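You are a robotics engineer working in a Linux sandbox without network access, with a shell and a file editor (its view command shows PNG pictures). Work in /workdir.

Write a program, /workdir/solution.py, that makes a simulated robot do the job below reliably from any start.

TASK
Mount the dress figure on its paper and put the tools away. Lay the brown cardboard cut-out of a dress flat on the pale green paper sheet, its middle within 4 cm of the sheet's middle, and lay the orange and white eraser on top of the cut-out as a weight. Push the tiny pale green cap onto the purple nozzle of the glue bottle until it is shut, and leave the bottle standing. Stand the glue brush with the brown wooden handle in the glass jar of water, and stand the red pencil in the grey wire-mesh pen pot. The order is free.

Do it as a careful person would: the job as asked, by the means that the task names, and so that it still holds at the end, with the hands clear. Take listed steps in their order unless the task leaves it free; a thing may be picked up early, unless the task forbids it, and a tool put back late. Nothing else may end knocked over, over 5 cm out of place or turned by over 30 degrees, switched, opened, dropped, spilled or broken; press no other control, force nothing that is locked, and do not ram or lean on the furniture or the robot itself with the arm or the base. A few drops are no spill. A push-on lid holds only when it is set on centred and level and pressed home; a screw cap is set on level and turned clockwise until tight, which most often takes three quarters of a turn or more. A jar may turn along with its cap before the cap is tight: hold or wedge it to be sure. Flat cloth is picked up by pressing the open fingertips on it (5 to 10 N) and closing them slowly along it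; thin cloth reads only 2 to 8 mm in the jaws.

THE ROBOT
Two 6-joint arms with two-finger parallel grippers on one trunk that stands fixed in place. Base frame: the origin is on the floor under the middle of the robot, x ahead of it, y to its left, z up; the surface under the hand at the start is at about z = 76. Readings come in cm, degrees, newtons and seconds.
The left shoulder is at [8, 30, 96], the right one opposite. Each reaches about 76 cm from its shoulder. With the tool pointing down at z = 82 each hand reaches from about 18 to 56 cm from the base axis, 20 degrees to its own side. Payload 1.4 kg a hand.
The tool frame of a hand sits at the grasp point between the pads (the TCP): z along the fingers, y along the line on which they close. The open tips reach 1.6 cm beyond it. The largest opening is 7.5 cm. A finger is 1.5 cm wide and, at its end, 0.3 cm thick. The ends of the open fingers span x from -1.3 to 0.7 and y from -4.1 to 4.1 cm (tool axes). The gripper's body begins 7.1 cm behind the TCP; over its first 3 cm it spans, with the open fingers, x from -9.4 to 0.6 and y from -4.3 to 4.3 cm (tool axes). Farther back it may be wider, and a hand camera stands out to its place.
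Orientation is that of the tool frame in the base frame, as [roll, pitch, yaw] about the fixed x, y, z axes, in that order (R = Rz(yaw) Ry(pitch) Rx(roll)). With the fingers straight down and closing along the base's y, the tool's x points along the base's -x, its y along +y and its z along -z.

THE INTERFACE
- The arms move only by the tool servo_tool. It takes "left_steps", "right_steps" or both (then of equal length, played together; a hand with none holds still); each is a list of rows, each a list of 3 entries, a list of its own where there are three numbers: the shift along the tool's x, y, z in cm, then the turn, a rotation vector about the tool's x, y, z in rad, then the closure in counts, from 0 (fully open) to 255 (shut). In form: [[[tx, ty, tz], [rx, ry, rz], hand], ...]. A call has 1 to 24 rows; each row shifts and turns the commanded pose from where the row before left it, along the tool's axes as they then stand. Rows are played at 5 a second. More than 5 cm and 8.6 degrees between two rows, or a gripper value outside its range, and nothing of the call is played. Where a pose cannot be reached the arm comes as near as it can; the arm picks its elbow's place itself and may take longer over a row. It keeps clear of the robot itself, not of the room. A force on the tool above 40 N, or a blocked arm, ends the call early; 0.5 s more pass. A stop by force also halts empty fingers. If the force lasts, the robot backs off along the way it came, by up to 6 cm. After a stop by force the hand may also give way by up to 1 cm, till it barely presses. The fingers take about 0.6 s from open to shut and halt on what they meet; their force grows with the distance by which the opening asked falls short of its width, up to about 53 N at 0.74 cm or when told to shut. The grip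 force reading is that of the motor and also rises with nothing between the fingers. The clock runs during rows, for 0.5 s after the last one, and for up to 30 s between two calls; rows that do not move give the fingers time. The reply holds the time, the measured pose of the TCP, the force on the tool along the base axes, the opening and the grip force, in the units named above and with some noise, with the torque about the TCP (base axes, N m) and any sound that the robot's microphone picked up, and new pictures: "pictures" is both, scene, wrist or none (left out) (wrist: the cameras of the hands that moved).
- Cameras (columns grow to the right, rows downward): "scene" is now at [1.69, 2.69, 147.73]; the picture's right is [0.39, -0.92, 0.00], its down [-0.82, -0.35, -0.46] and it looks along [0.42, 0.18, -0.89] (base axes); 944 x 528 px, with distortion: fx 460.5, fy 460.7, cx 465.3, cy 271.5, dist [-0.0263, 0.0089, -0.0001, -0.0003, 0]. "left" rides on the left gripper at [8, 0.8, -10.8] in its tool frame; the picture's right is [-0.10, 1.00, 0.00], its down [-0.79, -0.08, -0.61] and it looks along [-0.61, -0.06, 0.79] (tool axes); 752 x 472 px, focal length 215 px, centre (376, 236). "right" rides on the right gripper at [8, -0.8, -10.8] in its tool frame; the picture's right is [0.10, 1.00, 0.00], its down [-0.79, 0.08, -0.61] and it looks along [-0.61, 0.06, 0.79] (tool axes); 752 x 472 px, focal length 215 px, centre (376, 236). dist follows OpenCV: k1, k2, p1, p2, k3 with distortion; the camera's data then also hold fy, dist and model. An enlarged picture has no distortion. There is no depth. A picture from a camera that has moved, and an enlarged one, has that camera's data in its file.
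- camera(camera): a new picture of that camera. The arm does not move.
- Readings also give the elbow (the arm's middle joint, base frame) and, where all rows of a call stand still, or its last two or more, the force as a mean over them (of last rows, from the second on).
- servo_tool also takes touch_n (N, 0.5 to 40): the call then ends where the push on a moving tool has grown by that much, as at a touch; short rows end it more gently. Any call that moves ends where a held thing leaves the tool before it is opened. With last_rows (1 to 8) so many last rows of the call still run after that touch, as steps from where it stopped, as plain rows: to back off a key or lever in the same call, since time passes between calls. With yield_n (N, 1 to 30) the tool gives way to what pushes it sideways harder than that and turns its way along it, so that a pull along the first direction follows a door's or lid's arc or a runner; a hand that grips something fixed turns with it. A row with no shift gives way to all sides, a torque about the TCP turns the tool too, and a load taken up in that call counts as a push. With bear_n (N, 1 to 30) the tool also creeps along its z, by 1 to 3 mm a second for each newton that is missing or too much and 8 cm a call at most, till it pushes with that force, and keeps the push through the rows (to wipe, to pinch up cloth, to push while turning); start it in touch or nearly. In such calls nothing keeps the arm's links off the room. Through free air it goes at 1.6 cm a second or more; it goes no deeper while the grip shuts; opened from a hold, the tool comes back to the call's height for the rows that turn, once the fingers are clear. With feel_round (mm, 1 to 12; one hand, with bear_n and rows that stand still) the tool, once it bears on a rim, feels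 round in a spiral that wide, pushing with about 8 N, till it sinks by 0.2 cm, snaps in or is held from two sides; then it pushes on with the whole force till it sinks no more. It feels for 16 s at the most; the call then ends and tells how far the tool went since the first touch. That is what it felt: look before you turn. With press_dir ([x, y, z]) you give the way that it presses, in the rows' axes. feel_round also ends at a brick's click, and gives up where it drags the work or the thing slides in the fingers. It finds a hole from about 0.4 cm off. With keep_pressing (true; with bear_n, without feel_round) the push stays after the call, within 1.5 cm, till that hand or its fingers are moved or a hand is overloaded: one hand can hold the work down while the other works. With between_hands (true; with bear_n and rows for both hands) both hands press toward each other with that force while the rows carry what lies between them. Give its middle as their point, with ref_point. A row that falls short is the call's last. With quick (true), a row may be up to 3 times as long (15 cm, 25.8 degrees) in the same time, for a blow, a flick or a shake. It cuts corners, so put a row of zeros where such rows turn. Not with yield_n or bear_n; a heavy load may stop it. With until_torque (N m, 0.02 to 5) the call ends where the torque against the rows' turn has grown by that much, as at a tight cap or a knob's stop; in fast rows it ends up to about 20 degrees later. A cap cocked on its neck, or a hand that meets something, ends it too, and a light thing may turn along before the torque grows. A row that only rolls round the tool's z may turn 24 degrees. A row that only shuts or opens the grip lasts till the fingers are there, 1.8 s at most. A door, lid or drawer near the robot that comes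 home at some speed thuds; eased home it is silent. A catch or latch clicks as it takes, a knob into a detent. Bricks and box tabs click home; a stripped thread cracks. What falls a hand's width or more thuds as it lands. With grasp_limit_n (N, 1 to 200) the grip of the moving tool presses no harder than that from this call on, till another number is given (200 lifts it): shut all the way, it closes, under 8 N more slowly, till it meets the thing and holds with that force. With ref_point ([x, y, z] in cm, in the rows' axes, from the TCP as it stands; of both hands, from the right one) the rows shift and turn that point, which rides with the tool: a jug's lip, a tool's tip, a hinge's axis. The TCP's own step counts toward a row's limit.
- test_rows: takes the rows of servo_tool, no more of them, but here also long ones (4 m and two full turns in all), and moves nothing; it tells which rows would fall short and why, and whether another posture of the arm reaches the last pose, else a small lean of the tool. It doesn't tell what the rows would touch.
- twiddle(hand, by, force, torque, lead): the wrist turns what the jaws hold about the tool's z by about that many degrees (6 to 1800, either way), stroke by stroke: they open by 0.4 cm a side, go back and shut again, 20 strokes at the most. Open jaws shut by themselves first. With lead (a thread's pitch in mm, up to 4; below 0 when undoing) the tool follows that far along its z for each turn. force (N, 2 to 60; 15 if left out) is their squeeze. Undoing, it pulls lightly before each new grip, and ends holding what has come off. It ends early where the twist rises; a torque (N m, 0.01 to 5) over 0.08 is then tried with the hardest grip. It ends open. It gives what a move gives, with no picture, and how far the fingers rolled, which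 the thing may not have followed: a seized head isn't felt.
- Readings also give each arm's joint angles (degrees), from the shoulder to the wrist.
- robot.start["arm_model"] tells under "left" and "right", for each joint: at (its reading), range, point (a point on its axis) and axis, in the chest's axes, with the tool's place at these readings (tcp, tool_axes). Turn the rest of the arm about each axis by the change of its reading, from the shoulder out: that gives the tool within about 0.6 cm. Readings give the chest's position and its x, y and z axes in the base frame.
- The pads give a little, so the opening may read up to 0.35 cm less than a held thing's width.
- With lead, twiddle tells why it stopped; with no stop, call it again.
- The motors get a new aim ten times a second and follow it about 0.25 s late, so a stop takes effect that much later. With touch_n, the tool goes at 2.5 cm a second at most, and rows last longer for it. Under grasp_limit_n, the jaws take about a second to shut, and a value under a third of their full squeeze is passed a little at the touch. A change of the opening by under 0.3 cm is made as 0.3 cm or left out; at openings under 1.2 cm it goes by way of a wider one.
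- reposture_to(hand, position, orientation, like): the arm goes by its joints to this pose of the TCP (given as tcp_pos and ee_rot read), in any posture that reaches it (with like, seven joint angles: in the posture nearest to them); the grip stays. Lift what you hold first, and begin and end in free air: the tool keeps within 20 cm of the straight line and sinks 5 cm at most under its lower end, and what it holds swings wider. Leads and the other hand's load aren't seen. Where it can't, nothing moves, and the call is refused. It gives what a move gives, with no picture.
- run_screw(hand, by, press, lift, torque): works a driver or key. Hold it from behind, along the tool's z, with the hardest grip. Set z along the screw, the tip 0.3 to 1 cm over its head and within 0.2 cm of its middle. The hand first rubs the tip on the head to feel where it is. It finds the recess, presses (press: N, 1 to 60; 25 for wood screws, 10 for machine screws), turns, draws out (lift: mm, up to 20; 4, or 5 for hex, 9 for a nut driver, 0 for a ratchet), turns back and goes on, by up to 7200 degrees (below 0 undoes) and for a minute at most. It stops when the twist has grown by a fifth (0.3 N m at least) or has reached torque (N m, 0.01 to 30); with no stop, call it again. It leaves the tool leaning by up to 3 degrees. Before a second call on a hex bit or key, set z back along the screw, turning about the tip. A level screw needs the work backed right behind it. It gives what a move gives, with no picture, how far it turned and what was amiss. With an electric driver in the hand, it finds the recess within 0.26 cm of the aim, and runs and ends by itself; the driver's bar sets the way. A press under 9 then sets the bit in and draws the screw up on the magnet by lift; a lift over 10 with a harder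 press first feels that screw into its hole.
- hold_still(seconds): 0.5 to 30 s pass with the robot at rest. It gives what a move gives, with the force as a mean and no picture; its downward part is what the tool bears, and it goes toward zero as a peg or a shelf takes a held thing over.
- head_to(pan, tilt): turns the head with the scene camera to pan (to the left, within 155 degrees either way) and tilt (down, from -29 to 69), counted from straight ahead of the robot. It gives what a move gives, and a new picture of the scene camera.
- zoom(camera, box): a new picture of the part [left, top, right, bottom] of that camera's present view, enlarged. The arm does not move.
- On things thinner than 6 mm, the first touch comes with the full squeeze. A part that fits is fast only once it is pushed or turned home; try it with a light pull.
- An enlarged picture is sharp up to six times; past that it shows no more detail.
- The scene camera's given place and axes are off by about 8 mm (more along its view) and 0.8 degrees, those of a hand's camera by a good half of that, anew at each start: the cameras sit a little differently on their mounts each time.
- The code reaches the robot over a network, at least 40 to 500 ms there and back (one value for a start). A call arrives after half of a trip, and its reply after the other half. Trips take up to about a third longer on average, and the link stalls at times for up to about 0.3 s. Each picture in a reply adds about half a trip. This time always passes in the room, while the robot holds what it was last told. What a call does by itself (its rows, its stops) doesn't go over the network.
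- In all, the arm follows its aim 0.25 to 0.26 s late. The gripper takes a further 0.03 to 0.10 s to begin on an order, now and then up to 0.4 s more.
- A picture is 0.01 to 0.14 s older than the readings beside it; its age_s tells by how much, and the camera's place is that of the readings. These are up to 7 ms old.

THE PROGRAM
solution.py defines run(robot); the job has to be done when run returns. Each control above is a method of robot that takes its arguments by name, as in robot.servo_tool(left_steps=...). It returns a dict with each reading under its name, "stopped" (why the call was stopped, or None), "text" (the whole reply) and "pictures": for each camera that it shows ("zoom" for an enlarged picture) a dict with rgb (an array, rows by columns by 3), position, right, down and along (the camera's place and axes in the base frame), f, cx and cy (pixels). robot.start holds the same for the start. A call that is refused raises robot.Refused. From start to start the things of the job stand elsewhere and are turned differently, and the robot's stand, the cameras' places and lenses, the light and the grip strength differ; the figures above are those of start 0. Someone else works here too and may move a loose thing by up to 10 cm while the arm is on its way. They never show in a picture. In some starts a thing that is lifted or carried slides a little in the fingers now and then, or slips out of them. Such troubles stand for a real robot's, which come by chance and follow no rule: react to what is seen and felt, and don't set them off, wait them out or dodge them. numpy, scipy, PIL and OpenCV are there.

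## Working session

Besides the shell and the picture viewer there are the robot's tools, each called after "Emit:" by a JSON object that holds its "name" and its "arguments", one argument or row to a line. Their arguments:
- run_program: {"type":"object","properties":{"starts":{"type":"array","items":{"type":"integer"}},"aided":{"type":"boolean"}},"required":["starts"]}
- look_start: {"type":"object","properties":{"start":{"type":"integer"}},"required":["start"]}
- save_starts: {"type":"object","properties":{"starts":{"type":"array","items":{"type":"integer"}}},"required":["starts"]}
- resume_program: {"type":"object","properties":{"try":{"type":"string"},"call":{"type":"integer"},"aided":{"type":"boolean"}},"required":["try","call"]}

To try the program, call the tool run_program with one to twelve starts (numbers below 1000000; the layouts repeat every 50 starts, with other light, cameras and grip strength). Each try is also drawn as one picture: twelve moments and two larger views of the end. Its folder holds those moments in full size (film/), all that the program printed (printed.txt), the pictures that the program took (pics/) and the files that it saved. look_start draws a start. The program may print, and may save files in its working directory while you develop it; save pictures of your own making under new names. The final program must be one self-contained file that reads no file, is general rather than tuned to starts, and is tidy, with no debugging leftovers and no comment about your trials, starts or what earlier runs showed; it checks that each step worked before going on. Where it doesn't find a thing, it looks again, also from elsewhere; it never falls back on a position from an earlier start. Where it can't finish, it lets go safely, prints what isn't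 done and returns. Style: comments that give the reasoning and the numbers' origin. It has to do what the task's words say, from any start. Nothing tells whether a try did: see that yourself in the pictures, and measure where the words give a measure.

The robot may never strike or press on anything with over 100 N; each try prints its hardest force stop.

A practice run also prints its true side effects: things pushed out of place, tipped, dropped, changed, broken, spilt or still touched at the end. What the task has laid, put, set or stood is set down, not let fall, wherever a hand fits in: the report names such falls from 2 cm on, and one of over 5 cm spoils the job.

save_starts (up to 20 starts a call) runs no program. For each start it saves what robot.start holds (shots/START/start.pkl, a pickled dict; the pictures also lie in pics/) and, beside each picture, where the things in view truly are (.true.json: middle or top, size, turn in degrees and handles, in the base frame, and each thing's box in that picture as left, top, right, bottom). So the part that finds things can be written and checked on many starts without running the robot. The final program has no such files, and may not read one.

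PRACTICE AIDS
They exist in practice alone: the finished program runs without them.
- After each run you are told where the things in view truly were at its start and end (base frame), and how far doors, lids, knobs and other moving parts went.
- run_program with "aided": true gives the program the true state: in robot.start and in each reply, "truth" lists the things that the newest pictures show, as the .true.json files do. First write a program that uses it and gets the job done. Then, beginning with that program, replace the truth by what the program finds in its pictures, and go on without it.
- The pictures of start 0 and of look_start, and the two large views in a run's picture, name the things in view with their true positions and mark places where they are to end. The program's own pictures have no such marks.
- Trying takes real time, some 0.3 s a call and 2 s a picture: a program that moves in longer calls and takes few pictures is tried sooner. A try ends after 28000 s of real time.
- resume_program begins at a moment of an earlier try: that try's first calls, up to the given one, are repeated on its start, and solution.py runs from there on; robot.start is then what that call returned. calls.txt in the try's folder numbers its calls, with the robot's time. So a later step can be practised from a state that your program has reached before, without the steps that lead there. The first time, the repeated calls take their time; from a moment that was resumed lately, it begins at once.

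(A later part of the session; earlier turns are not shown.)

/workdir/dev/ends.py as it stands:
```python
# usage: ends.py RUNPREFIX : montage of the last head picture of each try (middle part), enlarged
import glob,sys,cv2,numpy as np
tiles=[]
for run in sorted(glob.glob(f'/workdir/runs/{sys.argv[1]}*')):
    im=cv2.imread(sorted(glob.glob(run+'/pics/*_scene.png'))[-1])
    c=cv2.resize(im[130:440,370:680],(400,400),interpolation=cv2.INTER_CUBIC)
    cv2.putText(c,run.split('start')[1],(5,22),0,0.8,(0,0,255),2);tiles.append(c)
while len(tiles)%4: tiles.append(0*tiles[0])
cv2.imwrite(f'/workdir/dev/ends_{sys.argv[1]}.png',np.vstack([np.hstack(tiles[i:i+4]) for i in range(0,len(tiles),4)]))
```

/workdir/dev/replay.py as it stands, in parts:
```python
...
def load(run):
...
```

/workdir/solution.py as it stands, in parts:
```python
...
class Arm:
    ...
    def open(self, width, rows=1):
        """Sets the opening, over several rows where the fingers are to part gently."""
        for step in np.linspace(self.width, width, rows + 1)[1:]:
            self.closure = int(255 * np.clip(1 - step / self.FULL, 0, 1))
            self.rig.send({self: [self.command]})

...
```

View /workdir/dev/ends_072.png

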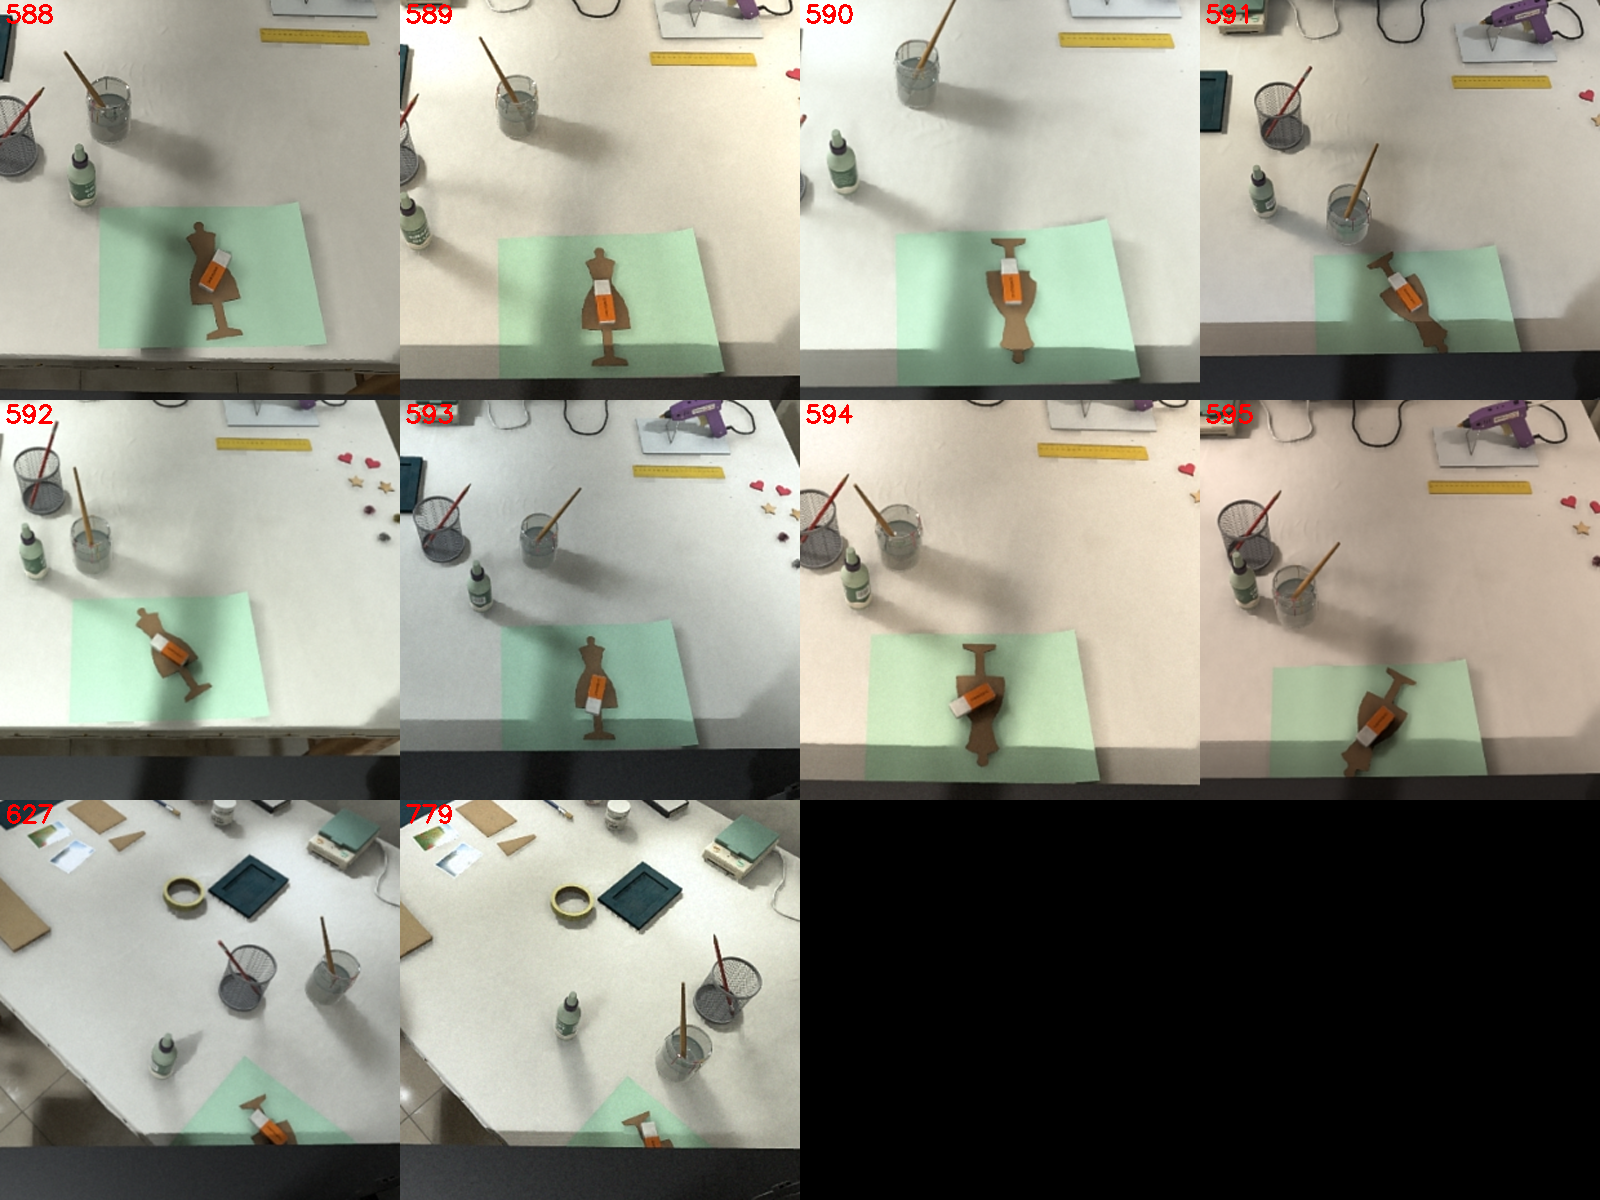

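View /workdir/runs/072_start590/film.png

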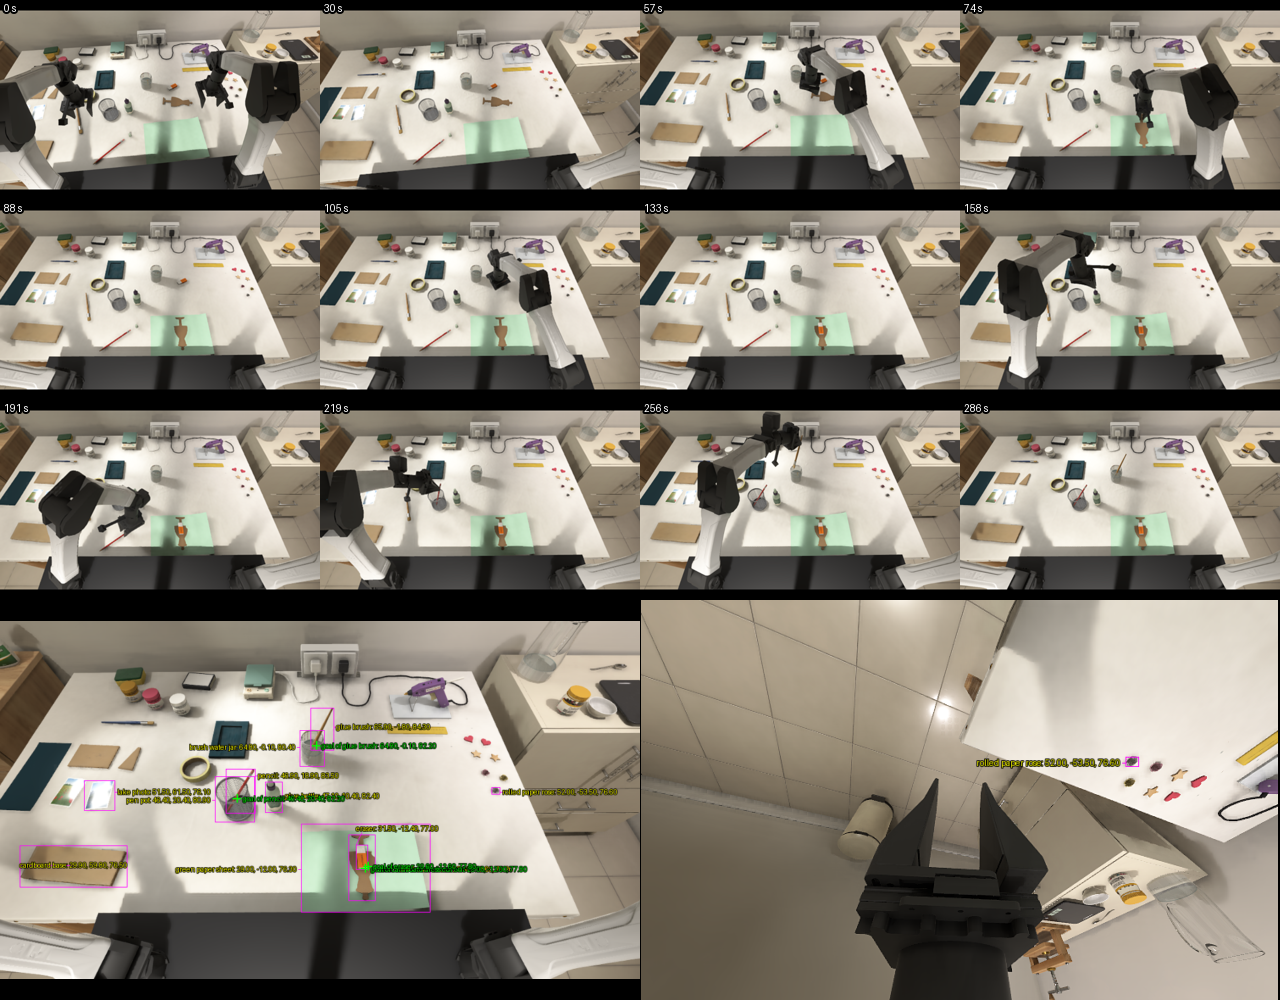

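Emit:
{"name": "run_program", "arguments": {
  "starts": [596,597,598,599,600,601,602,603,604,605]
}}

```text
start 596: the program ran to its end; ended at 310 s after 154 calls; force stops 0; side effects: none; picture: runs/073_start596/film.png
truly, at the start (base frame, cm): cardboard dress cut-out middle [49.4, -28.0, 76.2], turned 39.0 degrees; green paper sheet middle [29.0, -12.0, 76.2], its own corners [[18.1, 2.6, 76.1], [18.9, -27.0, 77.0], [39.9, -26.3, 77.4], [39.1, 3.1, 76.1]], 100% lying open; eraser middle [59.0, -5.9, 76.6], turned 76.0 degrees; glue bottle middle [54.3, 7.5, 82.4], turned -11.0 degrees; glue brush middle [31.1, 37.5, 76.6], turned 169.0 degrees; brush water jar middle [47.4, -1.4, 80.4], turned -178.0 degrees; pencil middle [30.1, 23.9, 76.4], turned 165.0 degrees; pen pot middle [56.5, 20.5, 80.9], turned -18.0 degrees; glue bottle cap middle [33.0, 10.0, 77.1], turned -90.0 degrees; masking tape roll middle [60.0, 35.0, 76.9], turned -90.0 degrees; rolled paper rose middle [52.0, -53.5, 76.6], turned -90.0 degrees; rolled paper rose middle [58.5, -52.5, 76.6], turned -90.0 degrees; cardboard base middle [29.9, 59.8, 76.5], turned 0.0 degrees; rolled paper rose middle [56.5, -57.5, 76.6], turned -90.0 degrees; photo frame middle [72.6, 26.6, 76.5], turned -90.0 degrees; lake photo middle [51.5, 61.5, 76.1], its own corners [[46.3, 64.1, 76.0], [47.1, 57.7, 76.0], [56.7, 58.9, 76.0], [55.9, 65.3, 76.0]], 100% lying open
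truly, at the end (base frame, cm): cardboard dress cut-out middle [29.1, -12.3, 76.2], turned 90.0 degrees; green paper sheet middle [28.8, -12.0, 76.1], its own corners [[17.9, 2.6, 76.1], [18.6, -27.0, 77.0], [39.6, -26.4, 77.4], [38.9, 3.1, 76.1]], 100% lying open; eraser middle [30.3, -13.2, 76.9], turned -52.0 degrees; glue bottle middle [54.2, 7.5, 82.4], turned -12.0 degrees; glue brush middle [47.4, -3.4, 84.3], turned 90.0 degrees; brush water jar middle [47.4, -1.4, 80.4], turned -178.0 degrees; pencil middle [56.7, 18.9, 83.5], turned 109.0 degrees; pen pot middle [56.5, 20.5, 80.9], turned -18.0 degrees; cardboard base middle [29.9, 59.8, 76.5], turned 0.0 degrees; lake photo middle [51.5, 61.5, 76.1], its own corners [[46.3, 64.1, 76.0], [47.1, 57.7, 76.0], [56.7, 58.9, 76.0], [55.9, 65.3, 76.0]], 100% lying open
truly, parts that move: glue gun switch slides from 0 (shut) to 7 (open) mm: 0 at the start, 0 to 0 on the way, 0 at the end; glue gun stand turns from 0 (shut) to 95 (open) degrees: 0.2 at the start, 0.2 to 0.2 on the way, 0.2 at the end; printer print key slides from 0 (shut) to 2 (open) mm: -0 at the start, -0 to -0 on the way, -0 at the end; printer power key slides from 0 (shut) to 2 (open) mm: -0 at the start, -0 to -0 on the way, -0 at the end
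Done: all five steps are checked.

start 597: the program ran to its end; ended at 313 s after 158 calls; force stops 0; side effects: none; picture: runs/073_start597/film.png
truly, at the start (base frame, cm): cardboard dress cut-out middle [48.3, -19.1, 76.2], turned 23.0 degrees; green paper sheet middle [29.0, -12.0, 76.2], its own corners [[18.1, 2.6, 76.1], [18.9, -27.0, 77.0], [39.9, -26.3, 77.4], [39.1, 3.1, 76.1]], 100% lying open; eraser middle [50.6, -2.9, 76.6], turned 80.0 degrees; glue bottle middle [37.7, 6.9, 82.4], turned -57.0 degrees; glue brush middle [28.5, 21.5, 76.6], turned 46.0 degrees; brush water jar middle [61.4, -7.8, 80.4], turned -31.0 degrees; pencil middle [49.1, 25.4, 76.4], turned -3.0 degrees; pen pot middle [49.3, 15.4, 80.9], turned 0.0 degrees; masking tape roll middle [60.0, 35.0, 76.9], turned -90.0 degrees; glue bottle cap middle [33.0, 10.0, 77.1], turned -90.0 degrees; rolled paper rose middle [52.0, -53.5, 76.6], turned -90.0 degrees; rolled paper rose middle [58.5, -52.5, 76.6], turned -90.0 degrees; cardboard base middle [29.9, 59.8, 76.5], turned 0.0 degrees; rolled paper rose middle [56.5, -57.5, 76.6], turned -90.0 degrees; photo frame middle [72.6, 26.6, 76.5], turned -90.0 degrees; lake photo middle [51.5, 61.5, 76.1], its own corners [[46.3, 64.1, 76.0], [47.1, 57.7, 76.0], [56.7, 58.9, 76.0], [55.9, 65.3, 76.0]], 100% lying open
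truly, at the end (base frame, cm): cardboard dress cut-out middle [28.5, -12.4, 76.2], turned -91.0 degrees; green paper sheet middle [28.8, -12.0, 76.1], its own corners [[17.8, 2.4, 76.1], [18.8, -27.1, 77.0], [39.8, -26.3, 77.4], [38.8, 3.1, 76.1]], 100% lying open; eraser middle [27.0, -11.6, 76.9], turned 133.0 degrees; glue bottle middle [37.7, 6.9, 82.4], turned -57.0 degrees; glue brush middle [62.0, -9.7, 84.3], turned 108.0 degrees; brush water jar middle [61.4, -7.8, 80.4], turned -31.0 degrees; pencil middle [49.2, 13.8, 83.5], turned 100.0 degrees; pen pot middle [49.3, 15.4, 80.9], turned 0.0 degrees; cardboard base middle [29.9, 59.8, 76.5], turned 0.0 degrees; lake photo middle [51.5, 61.5, 76.1], its own corners [[46.3, 64.1, 76.0], [47.1, 57.7, 76.0], [56.7, 58.9, 76.0], [55.9, 65.3, 76.0]], 100% lying open; rolled paper rose middle [52.0, -53.5, 76.6], turned -90.0 degrees
truly, parts that move: glue gun switch slides from 0 (shut) to 7 (open) mm: 0 at the start, 0 to 0 on the way, 0 at the end; glue gun stand turns from 0 (shut) to 95 (open) degrees: 0.2 at the start, 0.2 to 0.2 on the way, 0.2 at the end; printer print key slides from 0 (shut) to 2 (open) mm: -0 at the start, -0 to -0 on the way, -0 at the end
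Done: all five steps are checked.

start 598: the program ran to its end; ended at 341 s after 180 calls; force stops 0; side effects: none; picture: runs/073_start598/film.png
truly, at the start (base frame, cm): cardboard dress cut-out middle [46.2, -27.7, 76.2], turned 14.0 degrees; green paper sheet middle [29.0, -12.0, 76.2], its own corners [[18.1, 2.6, 76.1], [18.9, -27.0, 77.0], [39.9, -26.3, 77.4], [39.1, 3.1, 76.1]], 100% lying open; eraser middle [55.0, -6.1, 76.6], turned 180.0 degrees; glue bottle middle [34.3, 15.5, 82.4], turned -164.0 degrees; glue brush middle [42.8, 38.3, 76.6], turned -85.0 degrees; brush water jar middle [56.8, 2.1, 80.4], turned 9.0 degrees; pencil middle [30.0, 26.6, 76.4], turned -43.0 degrees; pen pot middle [52.2, 15.7, 80.9], turned 7.0 degrees; masking tape roll middle [60.0, 35.0, 76.9], turned -90.0 degrees; glue bottle cap middle [33.0, 10.0, 77.1], turned -90.0 degrees; rolled paper rose middle [52.0, -53.5, 76.6], turned -90.0 degrees; rolled paper rose middle [58.5, -52.5, 76.6], turned -90.0 degrees; cardboard base middle [29.9, 59.8, 76.5], turned 0.0 degrees; rolled paper rose middle [56.5, -57.5, 76.6], turned -90.0 degrees; photo frame middle [72.6, 26.6, 76.5], turned -90.0 degrees; lake photo middle [51.5, 61.5, 76.1], its own corners [[46.3, 64.1, 76.0], [47.1, 57.7, 76.0], [56.7, 58.9, 76.0], [55.9, 65.3, 76.0]], 100% lying open
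truly, at the end (base frame, cm): cardboard dress cut-out middle [29.2, -11.9, 76.2], turned -92.0 degrees; green paper sheet middle [29.1, -12.0, 76.1], its own corners [[18.2, 2.6, 76.1], [18.9, -26.9, 77.0], [39.9, -26.4, 77.4], [39.2, 3.1, 76.1]], 100% lying open; eraser middle [29.1, -13.4, 76.9], turned -53.0 degrees; glue bottle middle [34.3, 15.5, 82.4], turned -164.0 degrees; glue brush middle [58.3, 0.7, 84.3], turned 138.0 degrees; brush water jar middle [56.8, 2.1, 80.4], turned 9.0 degrees; pencil middle [53.8, 15.6, 83.6], turned -7.0 degrees; pen pot middle [52.2, 15.7, 80.9], turned 7.0 degrees; cardboard base middle [29.9, 59.8, 76.5], turned 0.0 degrees; lake photo middle [51.5, 61.5, 76.1], its own corners [[46.3, 64.1, 76.0], [47.1, 57.7, 76.0], [56.7, 58.9, 76.0], [55.9, 65.3, 76.0]], 100% lying open
truly, parts that move: printer power key slides from 0 (shut) to 2 (open) mm: -0 at the start, -0 to -0 on the way, -0 at the end; printer print key slides from 0 (shut) to 2 (open) mm: -0 at the start, -0 to -0 on the way, -0 at the end; glue gun stand turns from 0 (shut) to 95 (open) degrees: 0.2 at the start, 0.2 to 0.2 on the way, 0.2 at the end
Done: all five steps are checked.

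start 599: the program ran to its end; ended at 435 s after 241 calls; force stops 0; side effects: none; picture: runs/073_start599/film.png
truly, at the start (base frame, cm): cardboard dress cut-out middle [51.2, -23.3, 76.2], turned 89.0 degrees; green paper sheet middle [29.0, -12.0, 76.2], its own corners [[18.1, 2.6, 76.1], [18.9, -27.0, 77.0], [39.9, -26.3, 77.4], [39.1, 3.1, 76.1]], 100% lying open; eraser middle [62.2, -7.2, 76.6], turned -131.0 degrees; glue bottle middle [39.4, 5.8, 82.4], turned -163.0 degrees; glue brush middle [29.4, 36.3, 76.6], turned 84.0 degrees; brush water jar middle [48.1, 7.1, 80.4], turned -92.0 degrees; pencil middle [35.7, 17.2, 76.4], turned -12.0 degrees; pen pot middle [59.9, 3.2, 80.9], turned 175.0 degrees; masking tape roll middle [60.0, 35.0, 76.9], turned -90.0 degrees; glue bottle cap middle [33.0, 10.0, 77.1], turned -90.0 degrees; rolled paper rose middle [52.0, -53.5, 76.6], turned -90.0 degrees; rolled paper rose middle [58.5, -52.5, 76.6], turned -90.0 degrees; cardboard base middle [29.9, 59.8, 76.5], turned 0.0 degrees; rolled paper rose middle [56.5, -57.5, 76.6], turned -90.0 degrees; photo frame middle [72.6, 26.6, 76.5], turned -90.0 degrees; lake photo middle [51.5, 61.5, 76.1], its own corners [[46.3, 64.1, 76.0], [47.1, 57.7, 76.0], [56.7, 58.9, 76.0], [55.9, 65.3, 76.0]], 100% lying open
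truly, at the end (base frame, cm): cardboard dress cut-out middle [29.0, -11.9, 76.2], turned 90.0 degrees; green paper sheet middle [28.9, -12.1, 76.1], its own corners [[18.1, 2.5, 76.1], [18.8, -27.1, 77.0], [39.8, -26.5, 77.4], [39.1, 3.0, 76.1]], 100% lying open; eraser middle [30.3, -13.0, 77.0], turned -67.0 degrees; glue bottle middle [39.4, 5.8, 82.4], turned -163.0 degrees; glue brush middle [45.9, 5.9, 85.2], turned 23.0 degrees; brush water jar middle [48.1, 7.1, 80.4], turned -92.0 degrees; pencil middle [60.5, 1.7, 83.6], turned -78.0 degrees; pen pot middle [59.9, 3.2, 80.9], turned 175.0 degrees; cardboard base middle [29.9, 59.8, 76.5], turned 0.0 degrees; lake photo middle [51.5, 61.5, 76.1], its own corners [[46.3, 64.1, 76.0], [47.1, 57.7, 76.0], [56.7, 58.9, 76.0], [55.9, 65.3, 76.0]], 100% lying open
truly, parts that move: printer power key slides from 0 (shut) to 2 (open) mm: -0 at the start, -0 to -0 on the way, -0 at the end; printer print key slides from 0 (shut) to 2 (open) mm: -0 at the start, -0 to -0 on the way, -0 at the end; glue gun stand turns from 0 (shut) to 95 (open) degrees: 0.2 at the start, 0.2 to 0.2 on the way, 0.2 at the end; glue gun switch slides from 0 (shut) to 7 (open) mm: 0 at the start, 0 to 0 on the way, 0 at the end
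Looking again: stopped in row 15 (right hand): the held thing left the tool; the commanded pose is now the measured one
Looking again: stopped in row 7 (right hand): the held thing left the tool; the commanded pose is now the measured one
Looking again: the brush lies otherwise than planned for
Done: all five steps are checked.

start 600: the program ran to its end; ended at 455 s after 199 calls; force stops 0; side effects: none; picture: runs/073_start600/film.png
truly, at the start (base frame, cm): cardboard dress cut-out middle [57.0, -18.0, 76.2], turned -42.0 degrees; green paper sheet middle [34.0, -7.0, 76.2], its own corners [[23.1, 7.6, 76.1], [23.9, -22.0, 77.0], [44.9, -21.3, 77.4], [44.1, 8.1, 76.1]], 100% lying open; eraser middle [65.8, 2.2, 76.6], turned 81.0 degrees; glue bottle middle [48.0, 12.3, 82.4], turned 113.0 degrees; glue brush middle [31.8, 39.0, 76.6], turned -95.0 degrees; brush water jar middle [58.0, -1.2, 80.4], turned -158.0 degrees; pencil middle [46.6, 33.0, 76.4], turned 107.0 degrees; pen pot middle [68.1, 15.4, 80.9], turned 11.0 degrees; glue bottle cap middle [38.0, 15.0, 77.1], turned -90.0 degrees; rolled paper rose middle [57.0, -48.5, 76.6], turned -90.0 degrees; masking tape roll middle [65.0, 40.0, 76.9], turned -90.0 degrees; rolled paper rose middle [61.5, -52.5, 76.6], turned -90.0 degrees; cardboard base middle [34.9, 64.8, 76.5], turned 0.0 degrees; wooden star middle [71.0, -47.2, 76.2], turned -80.0 degrees; wooden star middle [69.6, -52.6, 76.2], turned -50.0 degrees; photo frame middle [77.6, 31.6, 76.5], turned -90.0 degrees
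truly, at the end (base frame, cm): cardboard dress cut-out middle [33.9, -7.0, 76.2], turned -79.0 degrees; green paper sheet middle [34.0, -7.0, 76.1], its own corners [[23.1, 7.6, 76.1], [23.9, -22.0, 77.0], [44.9, -21.3, 77.4], [44.1, 8.1, 76.1]], 100% lying open; eraser middle [32.0, -7.5, 76.9], turned -169.0 degrees; glue bottle middle [47.9, 12.4, 82.4], turned 112.0 degrees; glue brush middle [59.0, -3.0, 84.3], turned 111.0 degrees; brush water jar middle [58.0, -1.2, 80.4], turned -159.0 degrees; pencil middle [69.7, 14.9, 83.6], turned -27.0 degrees; pen pot middle [68.1, 15.4, 80.9], turned 11.0 degrees; cardboard base middle [34.9, 64.8, 76.5], turned 0.0 degrees
truly, parts that move: glue gun stand turns from 0 (shut) to 95 (open) degrees: 0.2 at the start, 0.2 to 0.2 on the way, 0.2 at the end; glue gun switch slides from 0 (shut) to 7 (open) mm: 0 at the start, 0 to 0 on the way, 0 at the end; glue stick in the gun slides from 0 (shut) to 52 (open) mm: 0 at the start, 0 to 0 on the way, 0 at the end; printer print key slides from 0 (shut) to 2 (open) mm: -0 at the start, -0 to -0 on the way, -0 at the end; printer power key slides from 0 (shut) to 2 (open) mm: -0 at the start, -0 to -0 on the way, -0 at the end; glue gun trigger slides from 0 (shut) to 11 (open) mm: -0 at the start, -0 to -0 on the way, -0 at the end; printer lid turns from 0 (shut) to 105 (open) degrees: -0 at the start, -0 to -0 on the way, -0 at the end
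Done: all five steps are checked.

start 601: the program ran to its end; ended at 335 s after 151 calls; force stops 0; side effects: none; picture: runs/073_start601/film.png
truly, at the start (base frame, cm): cardboard dress cut-out middle [45.0, -15.0, 76.2], turned 0.0 degrees; green paper sheet middle [29.0, -12.0, 76.2], its own corners [[18.1, 2.6, 76.1], [18.9, -27.0, 77.0], [39.9, -26.3, 77.4], [39.1, 3.1, 76.1]], 100% lying open; eraser middle [46.7, -1.3, 76.6], turned -86.0 degrees; glue bottle middle [38.4, 6.5, 82.4], turned 68.0 degrees; glue brush middle [37.9, 39.9, 76.6], turned 162.0 degrees; brush water jar middle [55.1, -0.4, 80.4], turned 126.0 degrees; pencil middle [29.0, 30.3, 76.4], turned 18.0 degrees; pen pot middle [52.6, 16.6, 80.9], turned -63.0 degrees; glue bottle cap middle [33.0, 10.0, 77.1], turned -90.0 degrees; masking tape roll middle [60.0, 35.0, 76.9], turned -90.0 degrees; rolled paper rose middle [52.0, -53.5, 76.6], turned -90.0 degrees; rolled paper rose middle [58.5, -52.5, 76.6], turned -90.0 degrees; cardboard base middle [29.9, 59.8, 76.5], turned 0.0 degrees; rolled paper rose middle [56.5, -57.5, 76.6], turned -90.0 degrees; photo frame middle [72.6, 26.6, 76.5], turned -90.0 degrees; lake photo middle [51.5, 61.5, 76.1], its own corners [[46.3, 64.1, 76.0], [47.1, 57.7, 76.0], [56.7, 58.9, 76.0], [55.9, 65.3, 76.0]], 100% lying open
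truly, at the end (base frame, cm): cardboard dress cut-out middle [28.4, -12.3, 76.2], turned -91.0 degrees; green paper sheet middle [29.0, -12.0, 76.1], its own corners [[18.1, 2.6, 76.1], [18.9, -27.0, 77.0], [39.9, -26.3, 77.4], [39.1, 3.1, 76.1]], 100% lying open; eraser middle [26.8, -12.4, 76.9], turned -171.0 degrees; glue bottle middle [38.4, 6.5, 82.4], turned 68.0 degrees; glue brush middle [57.2, -0.5, 84.3], turned -179.0 degrees; brush water jar middle [55.1, -0.4, 80.4], turned 126.0 degrees; pencil middle [53.2, 15.1, 83.6], turned -81.0 degrees; pen pot middle [52.6, 16.6, 80.9], turned -63.0 degrees; cardboard base middle [29.9, 59.8, 76.5], turned 0.0 degrees; lake photo middle [51.5, 61.5, 76.1], its own corners [[46.3, 64.1, 76.0], [47.1, 57.7, 76.0], [56.7, 58.9, 76.0], [55.9, 65.3, 76.0]], 100% lying open
truly, parts that move: glue gun switch slides from 0 (shut) to 7 (open) mm: 0 at the start, 0 to 0 on the way, 0 at the end; glue gun stand turns from 0 (shut) to 95 (open) degrees: 0.2 at the start, 0.2 to 0.2 on the way, 0.2 at the end; printer print key slides from 0 (shut) to 2 (open) mm: -0 at the start, -0 to -0 on the way, -0 at the end; printer power key slides from 0 (shut) to 2 (open) mm: -0 at the start, -0 to -0 on the way, -0 at the end
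Done: all five steps are checked.

start 602: the program ran to its end; ended at 292 s after 161 calls; force stops 0; side effects: none; picture: runs/073_start602/film.png
truly, at the start (base frame, cm): cardboard dress cut-out middle [40.2, -10.6, 76.2], turned -4.0 degrees; green paper sheet middle [24.0, -7.0, 76.2], its own corners [[13.1, 7.6, 76.1], [13.9, -22.0, 77.0], [34.9, -21.3, 77.4], [34.1, 8.1, 76.1]], 100% lying open; eraser middle [55.2, -9.2, 76.6], turned -154.0 degrees; glue bottle middle [34.3, 11.5, 82.4], turned 172.0 degrees; glue brush middle [43.3, 35.3, 76.6], turned -57.0 degrees; brush water jar middle [55.0, 2.0, 80.4], turned -17.0 degrees; pencil middle [41.0, 20.0, 76.4], turned 30.0 degrees; pen pot middle [60.5, 14.3, 80.9], turned -143.0 degrees; masking tape roll middle [55.0, 40.0, 76.9], turned -90.0 degrees; glue bottle cap middle [28.0, 15.0, 77.1], turned -90.0 degrees; rolled paper rose middle [47.0, -48.5, 76.6], turned -90.0 degrees; rolled paper rose middle [53.5, -47.5, 76.6], turned -90.0 degrees; rolled paper rose middle [51.5, -52.5, 76.6], turned -90.0 degrees; photo frame middle [67.6, 31.6, 76.5], turned -90.0 degrees; wooden star middle [59.6, -52.6, 76.2], turned -50.0 degrees; ruler middle [71.5, -30.0, 76.1], turned -91.0 degrees
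truly, at the end (base frame, cm): cardboard dress cut-out middle [25.5, -7.5, 76.2], turned 60.0 degrees; green paper sheet middle [23.9, -6.9, 76.1], its own corners [[13.0, 7.6, 76.1], [13.8, -21.9, 77.0], [34.8, -21.2, 77.4], [34.0, 8.2, 76.1]], 100% lying open; eraser middle [26.6, -9.0, 76.9], turned -55.0 degrees; glue bottle middle [34.3, 11.6, 82.4], turned 173.0 degrees; glue brush middle [55.5, 0.0, 84.3], turned 108.0 degrees; brush water jar middle [55.0, 2.0, 80.4], turned -17.0 degrees; pencil middle [60.5, 12.6, 83.6], turned -73.0 degrees; pen pot middle [60.5, 14.3, 80.9], turned -143.0 degrees; cardboard base middle [24.9, 64.8, 76.5], turned 0.0 degrees; lake photo middle [46.5, 66.5, 76.1], its own corners [[41.3, 69.1, 76.0], [42.1, 62.7, 76.0], [51.7, 63.9, 76.0], [50.9, 70.3, 76.0]], 100% lying open; rolled paper rose middle [47.0, -48.5, 76.6], turned -90.0 degrees; poppies photo middle [47.5, 76.0, 76.2], its own corners [[43.2, 79.9, 76.0], [42.2, 73.6, 76.0], [51.8, 72.1, 76.0], [52.8, 78.4, 76.0]], 100% lying open; rolled paper rose middle [51.5, -52.5, 76.6], turned -90.0 degrees
truly, parts that move: glue gun stand turns from 0 (shut) to 95 (open) degrees: 0.2 at the start, 0.2 to 0.2 on the way, 0.2 at the end; glue gun trigger slides from 0 (shut) to 11 (open) mm: -0 at the start, -0 to -0 on the way, -0 at the end; glue stick in the gun slides from 0 (shut) to 52 (open) mm: 0 at the start, 0 to 0 on the way, 0 at the end; printer print key slides from 0 (shut) to 2 (open) mm: -0 at the start, -0 to -0 on the way, -0 at the end; printer power key slides from 0 (shut) to 2 (open) mm: -0 at the start, -0 to -0 on the way, -0 at the end; printer lid turns from 0 (shut) to 105 (open) degrees: -0 at the start, -0 to -0 on the way, -0 at the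 end
Done: all five steps are checked.

start 603: the program ran to its end; ended at 330 s after 178 calls; force stops 0; side effects: none; picture: runs/073_start603/film.png
truly, at the start (base frame, cm): cardboard dress cut-out middle [48.1, -21.2, 76.2], turned 75.0 degrees; green paper sheet middle [24.0, -17.0, 76.2], its own corners [[13.1, -2.4, 76.1], [13.9, -32.0, 77.0], [34.9, -31.3, 77.4], [34.1, -1.9, 76.1]], 100% lying open; eraser middle [53.4, -13.1, 76.6], turned -179.0 degrees; glue bottle middle [25.7, 10.7, 82.4], turned -63.0 degrees; glue brush middle [22.4, 19.8, 76.6], turned 12.0 degrees; brush water jar middle [58.6, -0.2, 80.4], turned -27.0 degrees; pencil middle [46.5, 18.0, 76.4], turned -90.0 degrees; pen pot middle [48.1, -1.4, 80.9], turned 6.0 degrees; masking tape roll middle [55.0, 30.0, 76.9], turned -90.0 degrees; lake photo middle [46.5, 56.5, 76.1], its own corners [[41.3, 59.1, 76.0], [42.1, 52.7, 76.0], [51.7, 53.9, 76.0], [50.9, 60.3, 76.0]], 100% lying open; glue bottle cap middle [28.0, 5.0, 77.1], turned -90.0 degrees; cardboard strut middle [60.0, 51.0, 76.2], turned -102.0 degrees; cardboard base middle [24.9, 54.8, 76.5], turned 0.0 degrees; rolled paper rose middle [47.0, -58.5, 76.6], turned -90.0 degrees; photo frame middle [67.6, 21.6, 76.5], turned -90.0 degrees; rolled paper rose middle [53.5, -57.5, 76.6], turned -90.0 degrees
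truly, at the end (base frame, cm): cardboard dress cut-out middle [25.3, -17.2, 76.2], turned 121.0 degrees; green paper sheet middle [24.0, -17.0, 76.1], its own corners [[13.1, -2.5, 76.1], [13.9, -32.0, 77.0], [34.9, -31.3, 77.4], [34.1, -1.9, 76.2]], 100% lying open; eraser middle [25.8, -18.0, 76.9], turned -108.0 degrees; glue bottle middle [25.7, 10.7, 82.4], turned -63.0 degrees; glue brush middle [59.5, -2.0, 84.3], turned 117.0 degrees; brush water jar middle [58.6, -0.2, 80.4], turned -27.0 degrees; pencil middle [48.4, -2.9, 83.5], turned 98.0 degrees; pen pot middle [48.1, -1.4, 80.9], turned 6.0 degrees; cardboard base middle [24.9, 54.8, 76.5], turned 0.0 degrees; lake photo middle [46.5, 56.5, 76.1], its own corners [[41.3, 59.1, 76.0], [42.1, 52.7, 76.0], [51.7, 53.9, 76.0], [50.9, 60.3, 76.0]], 100% lying open; poppies photo middle [47.5, 66.0, 76.2], its own corners [[43.2, 69.9, 76.0], [42.2, 63.6, 76.0], [51.8, 62.1, 76.0], [52.8, 68.4, 76.0]], 100% lying open; rolled paper rose middle [47.0, -58.5, 76.6], turned -90.0 degrees; rolled paper rose middle [51.5, -62.5, 76.6], turned -90.0 degrees
truly, parts that move: printer power key slides from 0 (shut) to 2 (open) mm: -0 at the start, -0 to -0 on the way, -0 at the end; printer print key slides from 0 (shut) to 2 (open) mm: -0 at the start, -0 to -0 on the way, -0 at the end; glue gun stand turns from 0 (shut) to 95 (open) degrees: 0.2 at the start, 0.2 to 0.2 on the way, 0.2 at the end; glue gun switch slides from 0 (shut) to 7 (open) mm: 0 at the start, 0 to 0 on the way, 0 at the end; printer lid turns from 0 (shut) to 105 (open) degrees: -0 at the start, -0 to -0 on the way, -0 at the end
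Done: all five steps are checked.

start 604: the program ran to its end; ended at 346 s after 181 calls; force stops 0; side effects: none; picture: runs/073_start604/film.png
truly, at the start (base frame, cm): cardboard dress cut-out middle [44.0, -10.8, 76.2], turned 50.0 degrees; green paper sheet middle [24.0, -7.0, 76.2], its own corners [[13.1, 7.6, 76.1], [13.9, -22.0, 77.0], [34.9, -21.3, 77.4], [34.1, 8.1, 76.1]], 100% lying open; eraser middle [58.2, -4.0, 76.6], turned 155.0 degrees; glue bottle middle [43.6, 16.7, 82.4], turned 121.0 degrees; glue brush middle [25.7, 36.2, 76.6], turned -54.0 degrees; brush water jar middle [41.1, 4.8, 80.4], turned 43.0 degrees; pencil middle [24.4, 21.3, 76.4], turned 178.0 degrees; pen pot middle [54.5, 17.4, 80.9], turned -3.0 degrees; masking tape roll middle [55.0, 40.0, 76.9], turned -90.0 degrees; glue bottle cap middle [28.0, 15.0, 77.1], turned -90.0 degrees; rolled paper rose middle [47.0, -48.5, 76.6], turned -90.0 degrees; rolled paper rose middle [53.5, -47.5, 76.6], turned -90.0 degrees; rolled paper rose middle [51.5, -52.5, 76.6], turned -90.0 degrees; photo frame middle [67.6, 31.6, 76.5], turned -90.0 degrees; wooden star middle [59.6, -52.6, 76.2], turned -50.0 degrees; ruler middle [71.5, -30.0, 76.1], turned -91.0 degrees
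truly, at the end (base frame, cm): cardboard dress cut-out middle [25.3, -7.5, 76.2], turned 50.0 degrees; green paper sheet middle [24.0, -7.0, 76.1], its own corners [[13.1, 7.6, 76.1], [13.8, -22.0, 77.0], [34.8, -21.3, 77.4], [34.1, 8.1, 76.1]], 100% lying open; eraser middle [26.3, -8.8, 76.9], turned -53.0 degrees; glue bottle middle [43.6, 16.7, 82.4], turned 121.0 degrees; glue brush middle [41.8, 6.7, 84.3], turned -113.0 degrees; brush water jar middle [41.1, 4.8, 80.4], turned 43.0 degrees; pencil middle [54.4, 15.8, 83.5], turned 99.0 degrees; pen pot middle [54.5, 17.4, 80.9], turned -3.0 degrees; cardboard base middle [24.9, 64.8, 76.5], turned 0.0 degrees; lake photo middle [46.5, 66.5, 76.1], its own corners [[41.3, 69.1, 76.0], [42.1, 62.7, 76.0], [51.7, 63.9, 76.0], [50.9, 70.3, 76.0]], 100% lying open; rolled paper rose middle [47.0, -48.5, 76.6], turned -90.0 degrees; rolled paper rose middle [51.5, -52.5, 76.6], turned -90.0 degrees; poppies photo middle [47.5, 76.0, 76.2], its own corners [[43.2, 79.9, 76.0], [42.2, 73.6, 76.0], [51.8, 72.1, 76.0], [52.8, 78.4, 76.0]], 100% lying open
truly, parts that move: glue gun switch slides from 0 (shut) to 7 (open) mm: 0 at the start, 0 to 0 on the way, 0 at the end; glue gun stand turns from 0 (shut) to 95 (open) degrees: 0.2 at the start, 0.2 to 0.2 on the way, 0.2 at the end; glue gun trigger slides from 0 (shut) to 11 (open) mm: -0 at the start, -0 to -0 on the way, -0 at the end; glue stick in the gun slides from 0 (shut) to 52 (open) mm: 0 at the start, 0 to 0 on the way, 0 at the end; printer print key slides from 0 (shut) to 2 (open) mm: -0 at the start, -0 to -0 on the way, -0 at the end; printer power key slides from 0 (shut) to 2 (open) mm: -0 at the start, -0 to -0 on the way, -0 at the end
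Done: all five steps are checked.

start 605: the program ran to its end; ended at 465 s after 219 calls; force stops 0; side effects: none; picture: runs/073_start605/film.png
truly, at the start (base frame, cm): cardboard dress cut-out middle [58.2, -20.2, 76.2], turned 36.0 degrees; green paper sheet middle [29.0, -12.0, 76.2], its own corners [[18.1, 2.6, 76.1], [18.9, -27.0, 77.0], [39.9, -26.3, 77.4], [39.1, 3.1, 76.1]], 100% lying open; eraser middle [57.5, -6.3, 76.6], turned -9.0 degrees; glue bottle middle [43.4, 3.9, 82.4], turned 162.0 degrees; glue brush middle [31.2, 37.5, 76.6], turned -131.0 degrees; brush water jar middle [45.0, 12.0, 80.4], turned -162.0 degrees; pencil middle [31.8, 19.3, 76.4], turned -9.0 degrees; pen pot middle [65.8, 8.9, 80.9], turned 68.0 degrees; masking tape roll middle [60.0, 35.0, 76.9], turned -90.0 degrees; glue bottle cap middle [33.0, 10.0, 77.1], turned -90.0 degrees; rolled paper rose middle [52.0, -53.5, 76.6], turned -90.0 degrees; rolled paper rose middle [58.5, -52.5, 76.6], turned -90.0 degrees; cardboard base middle [29.9, 59.8, 76.5], turned 0.0 degrees; rolled paper rose middle [56.5, -57.5, 76.6], turned -90.0 degrees; photo frame middle [72.6, 26.6, 76.5], turned -90.0 degrees; lake photo middle [51.5, 61.5, 76.1], its own corners [[46.3, 64.1, 76.0], [47.1, 57.7, 76.0], [56.7, 58.9, 76.0], [55.9, 65.3, 76.0]], 100% lying open
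truly, at the end (base frame, cm): cardboard dress cut-out middle [29.1, -12.1, 76.2], turned -91.0 degrees; green paper sheet middle [29.0, -12.0, 76.1], its own corners [[18.2, 2.6, 76.1], [18.9, -27.0, 77.0], [39.9, -26.3, 77.4], [39.1, 3.1, 76.1]], 100% lying open; eraser middle [27.5, -11.5, 76.9], turned 129.0 degrees; glue bottle middle [43.4, 3.9, 82.4], turned 162.0 degrees; glue brush middle [46.0, 10.2, 84.3], turned 119.0 degrees; brush water jar middle [45.0, 12.0, 80.4], turned -162.0 degrees; pencil middle [67.0, 7.9, 83.6], turned -48.0 degrees; pen pot middle [65.8, 8.9, 80.9], turned 68.0 degrees; cardboard base middle [29.9, 59.8, 76.5], turned 0.0 degrees; lake photo middle [51.5, 61.5, 76.1], its own corners [[46.3, 64.1, 76.0], [47.1, 57.7, 76.0], [56.7, 58.9, 76.0], [55.9, 65.3, 76.0]], 100% lying open; rolled paper rose middle [52.0, -53.5, 76.6], turned -90.0 degrees
truly, parts that move: glue gun stand turns from 0 (shut) to 95 (open) degrees: 0.2 at the start, 0.2 to 0.2 on the way, 0.2 at the end; printer power key slides from 0 (shut) to 2 (open) mm: -0 at the start, -0 to -0 on the way, -0 at the end; printer print key slides from 0 (shut) to 2 (open) mm: -0 at the start, -0 to -0 on the way, -0 at the end; glue gun switch slides from 0 (shut) to 7 (open) mm: 0 at the start, 0 to 0 on the way, 0 at the end; printer lid turns from 0 (shut) to 105 (open) degrees: -0 at the start, -0 to -0 on the way, -0 at the end
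Looking again: stopped in row 6 (right hand): the held thing left the tool; the commanded pose is now the measured one
Done: all five steps are checked.
```

```bash
cd /workdir; python3 dev/ends.py 073
python3 - <<'E'
import glob,cv2,json,numpy as np
# enlarged crops of the bottle's top in the last head picture of each try
B={596:(54.2,7.5),597:(37.7,6.9),598:(34.3,15.5),599:(39.4,5.8),600:(47.9,12.4),601:(38.4,6.5),602:(34.3,11.6),603:(25.7,10.7),604:(43.6,16.7),605:(43.4,3.9),
779:(37.9,-8.2),627:(30.9,-7.2),588:(46.2,5.6),589:(38.8,14.9),590:(47.1,10.4),591:(42.7,11.4),592:(49.6,14.6),593:(43.5,6.6),594:(44.6,10.1),595:(46.4,13.0)}
T=[]
for s,(x,y) in B.items():
    f=sorted(glob.glob(f'runs/07[23]_start{s}/pics/*_scene.png'))[-1];c=json.load(open(f[:-3]+'json'));im=cv2.imread(f)
    c=c.get('camera',c) if isinstance(c.get('camera'),dict) else c
    d=np.array([x,y,83.5])-c['position'];u=c['cx']+c['f']*d@c['right']/(d@c['along']);v=c['cy']+c['f']*d@c['down']/(d@c['along'])
    t=cv2.resize(im[int(v)-45:int(v)+45,int(u)-22:int(u)+23],(160,320),interpolation=cv2.INTER_CUBIC);cv2.putText(t,str(s),(3,20),0,.7,(0,0,255),2);T.append(t)
cv2.imwrite('dev/caps_073.png',np.vstack([np.hstack(T[:10]),np.hstack(T[10:])]))
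E
cmp solution.py dev/final_072.py && echo same; grep -n -i "open(\|pickle\|truth\|import \|trial\|start [0-9]\|debug\|TODO" solution.py | grep -v "arm.open\|def open"
```

```text
same
11:import contextlib
12:import copy
13:import itertools
15:import cv2
16:import numpy as np
17:from scipy import ndimage
18:from scipy.sparse.csgraph import dijkstra
19:from scipy.spatial.transform import Rotation
```

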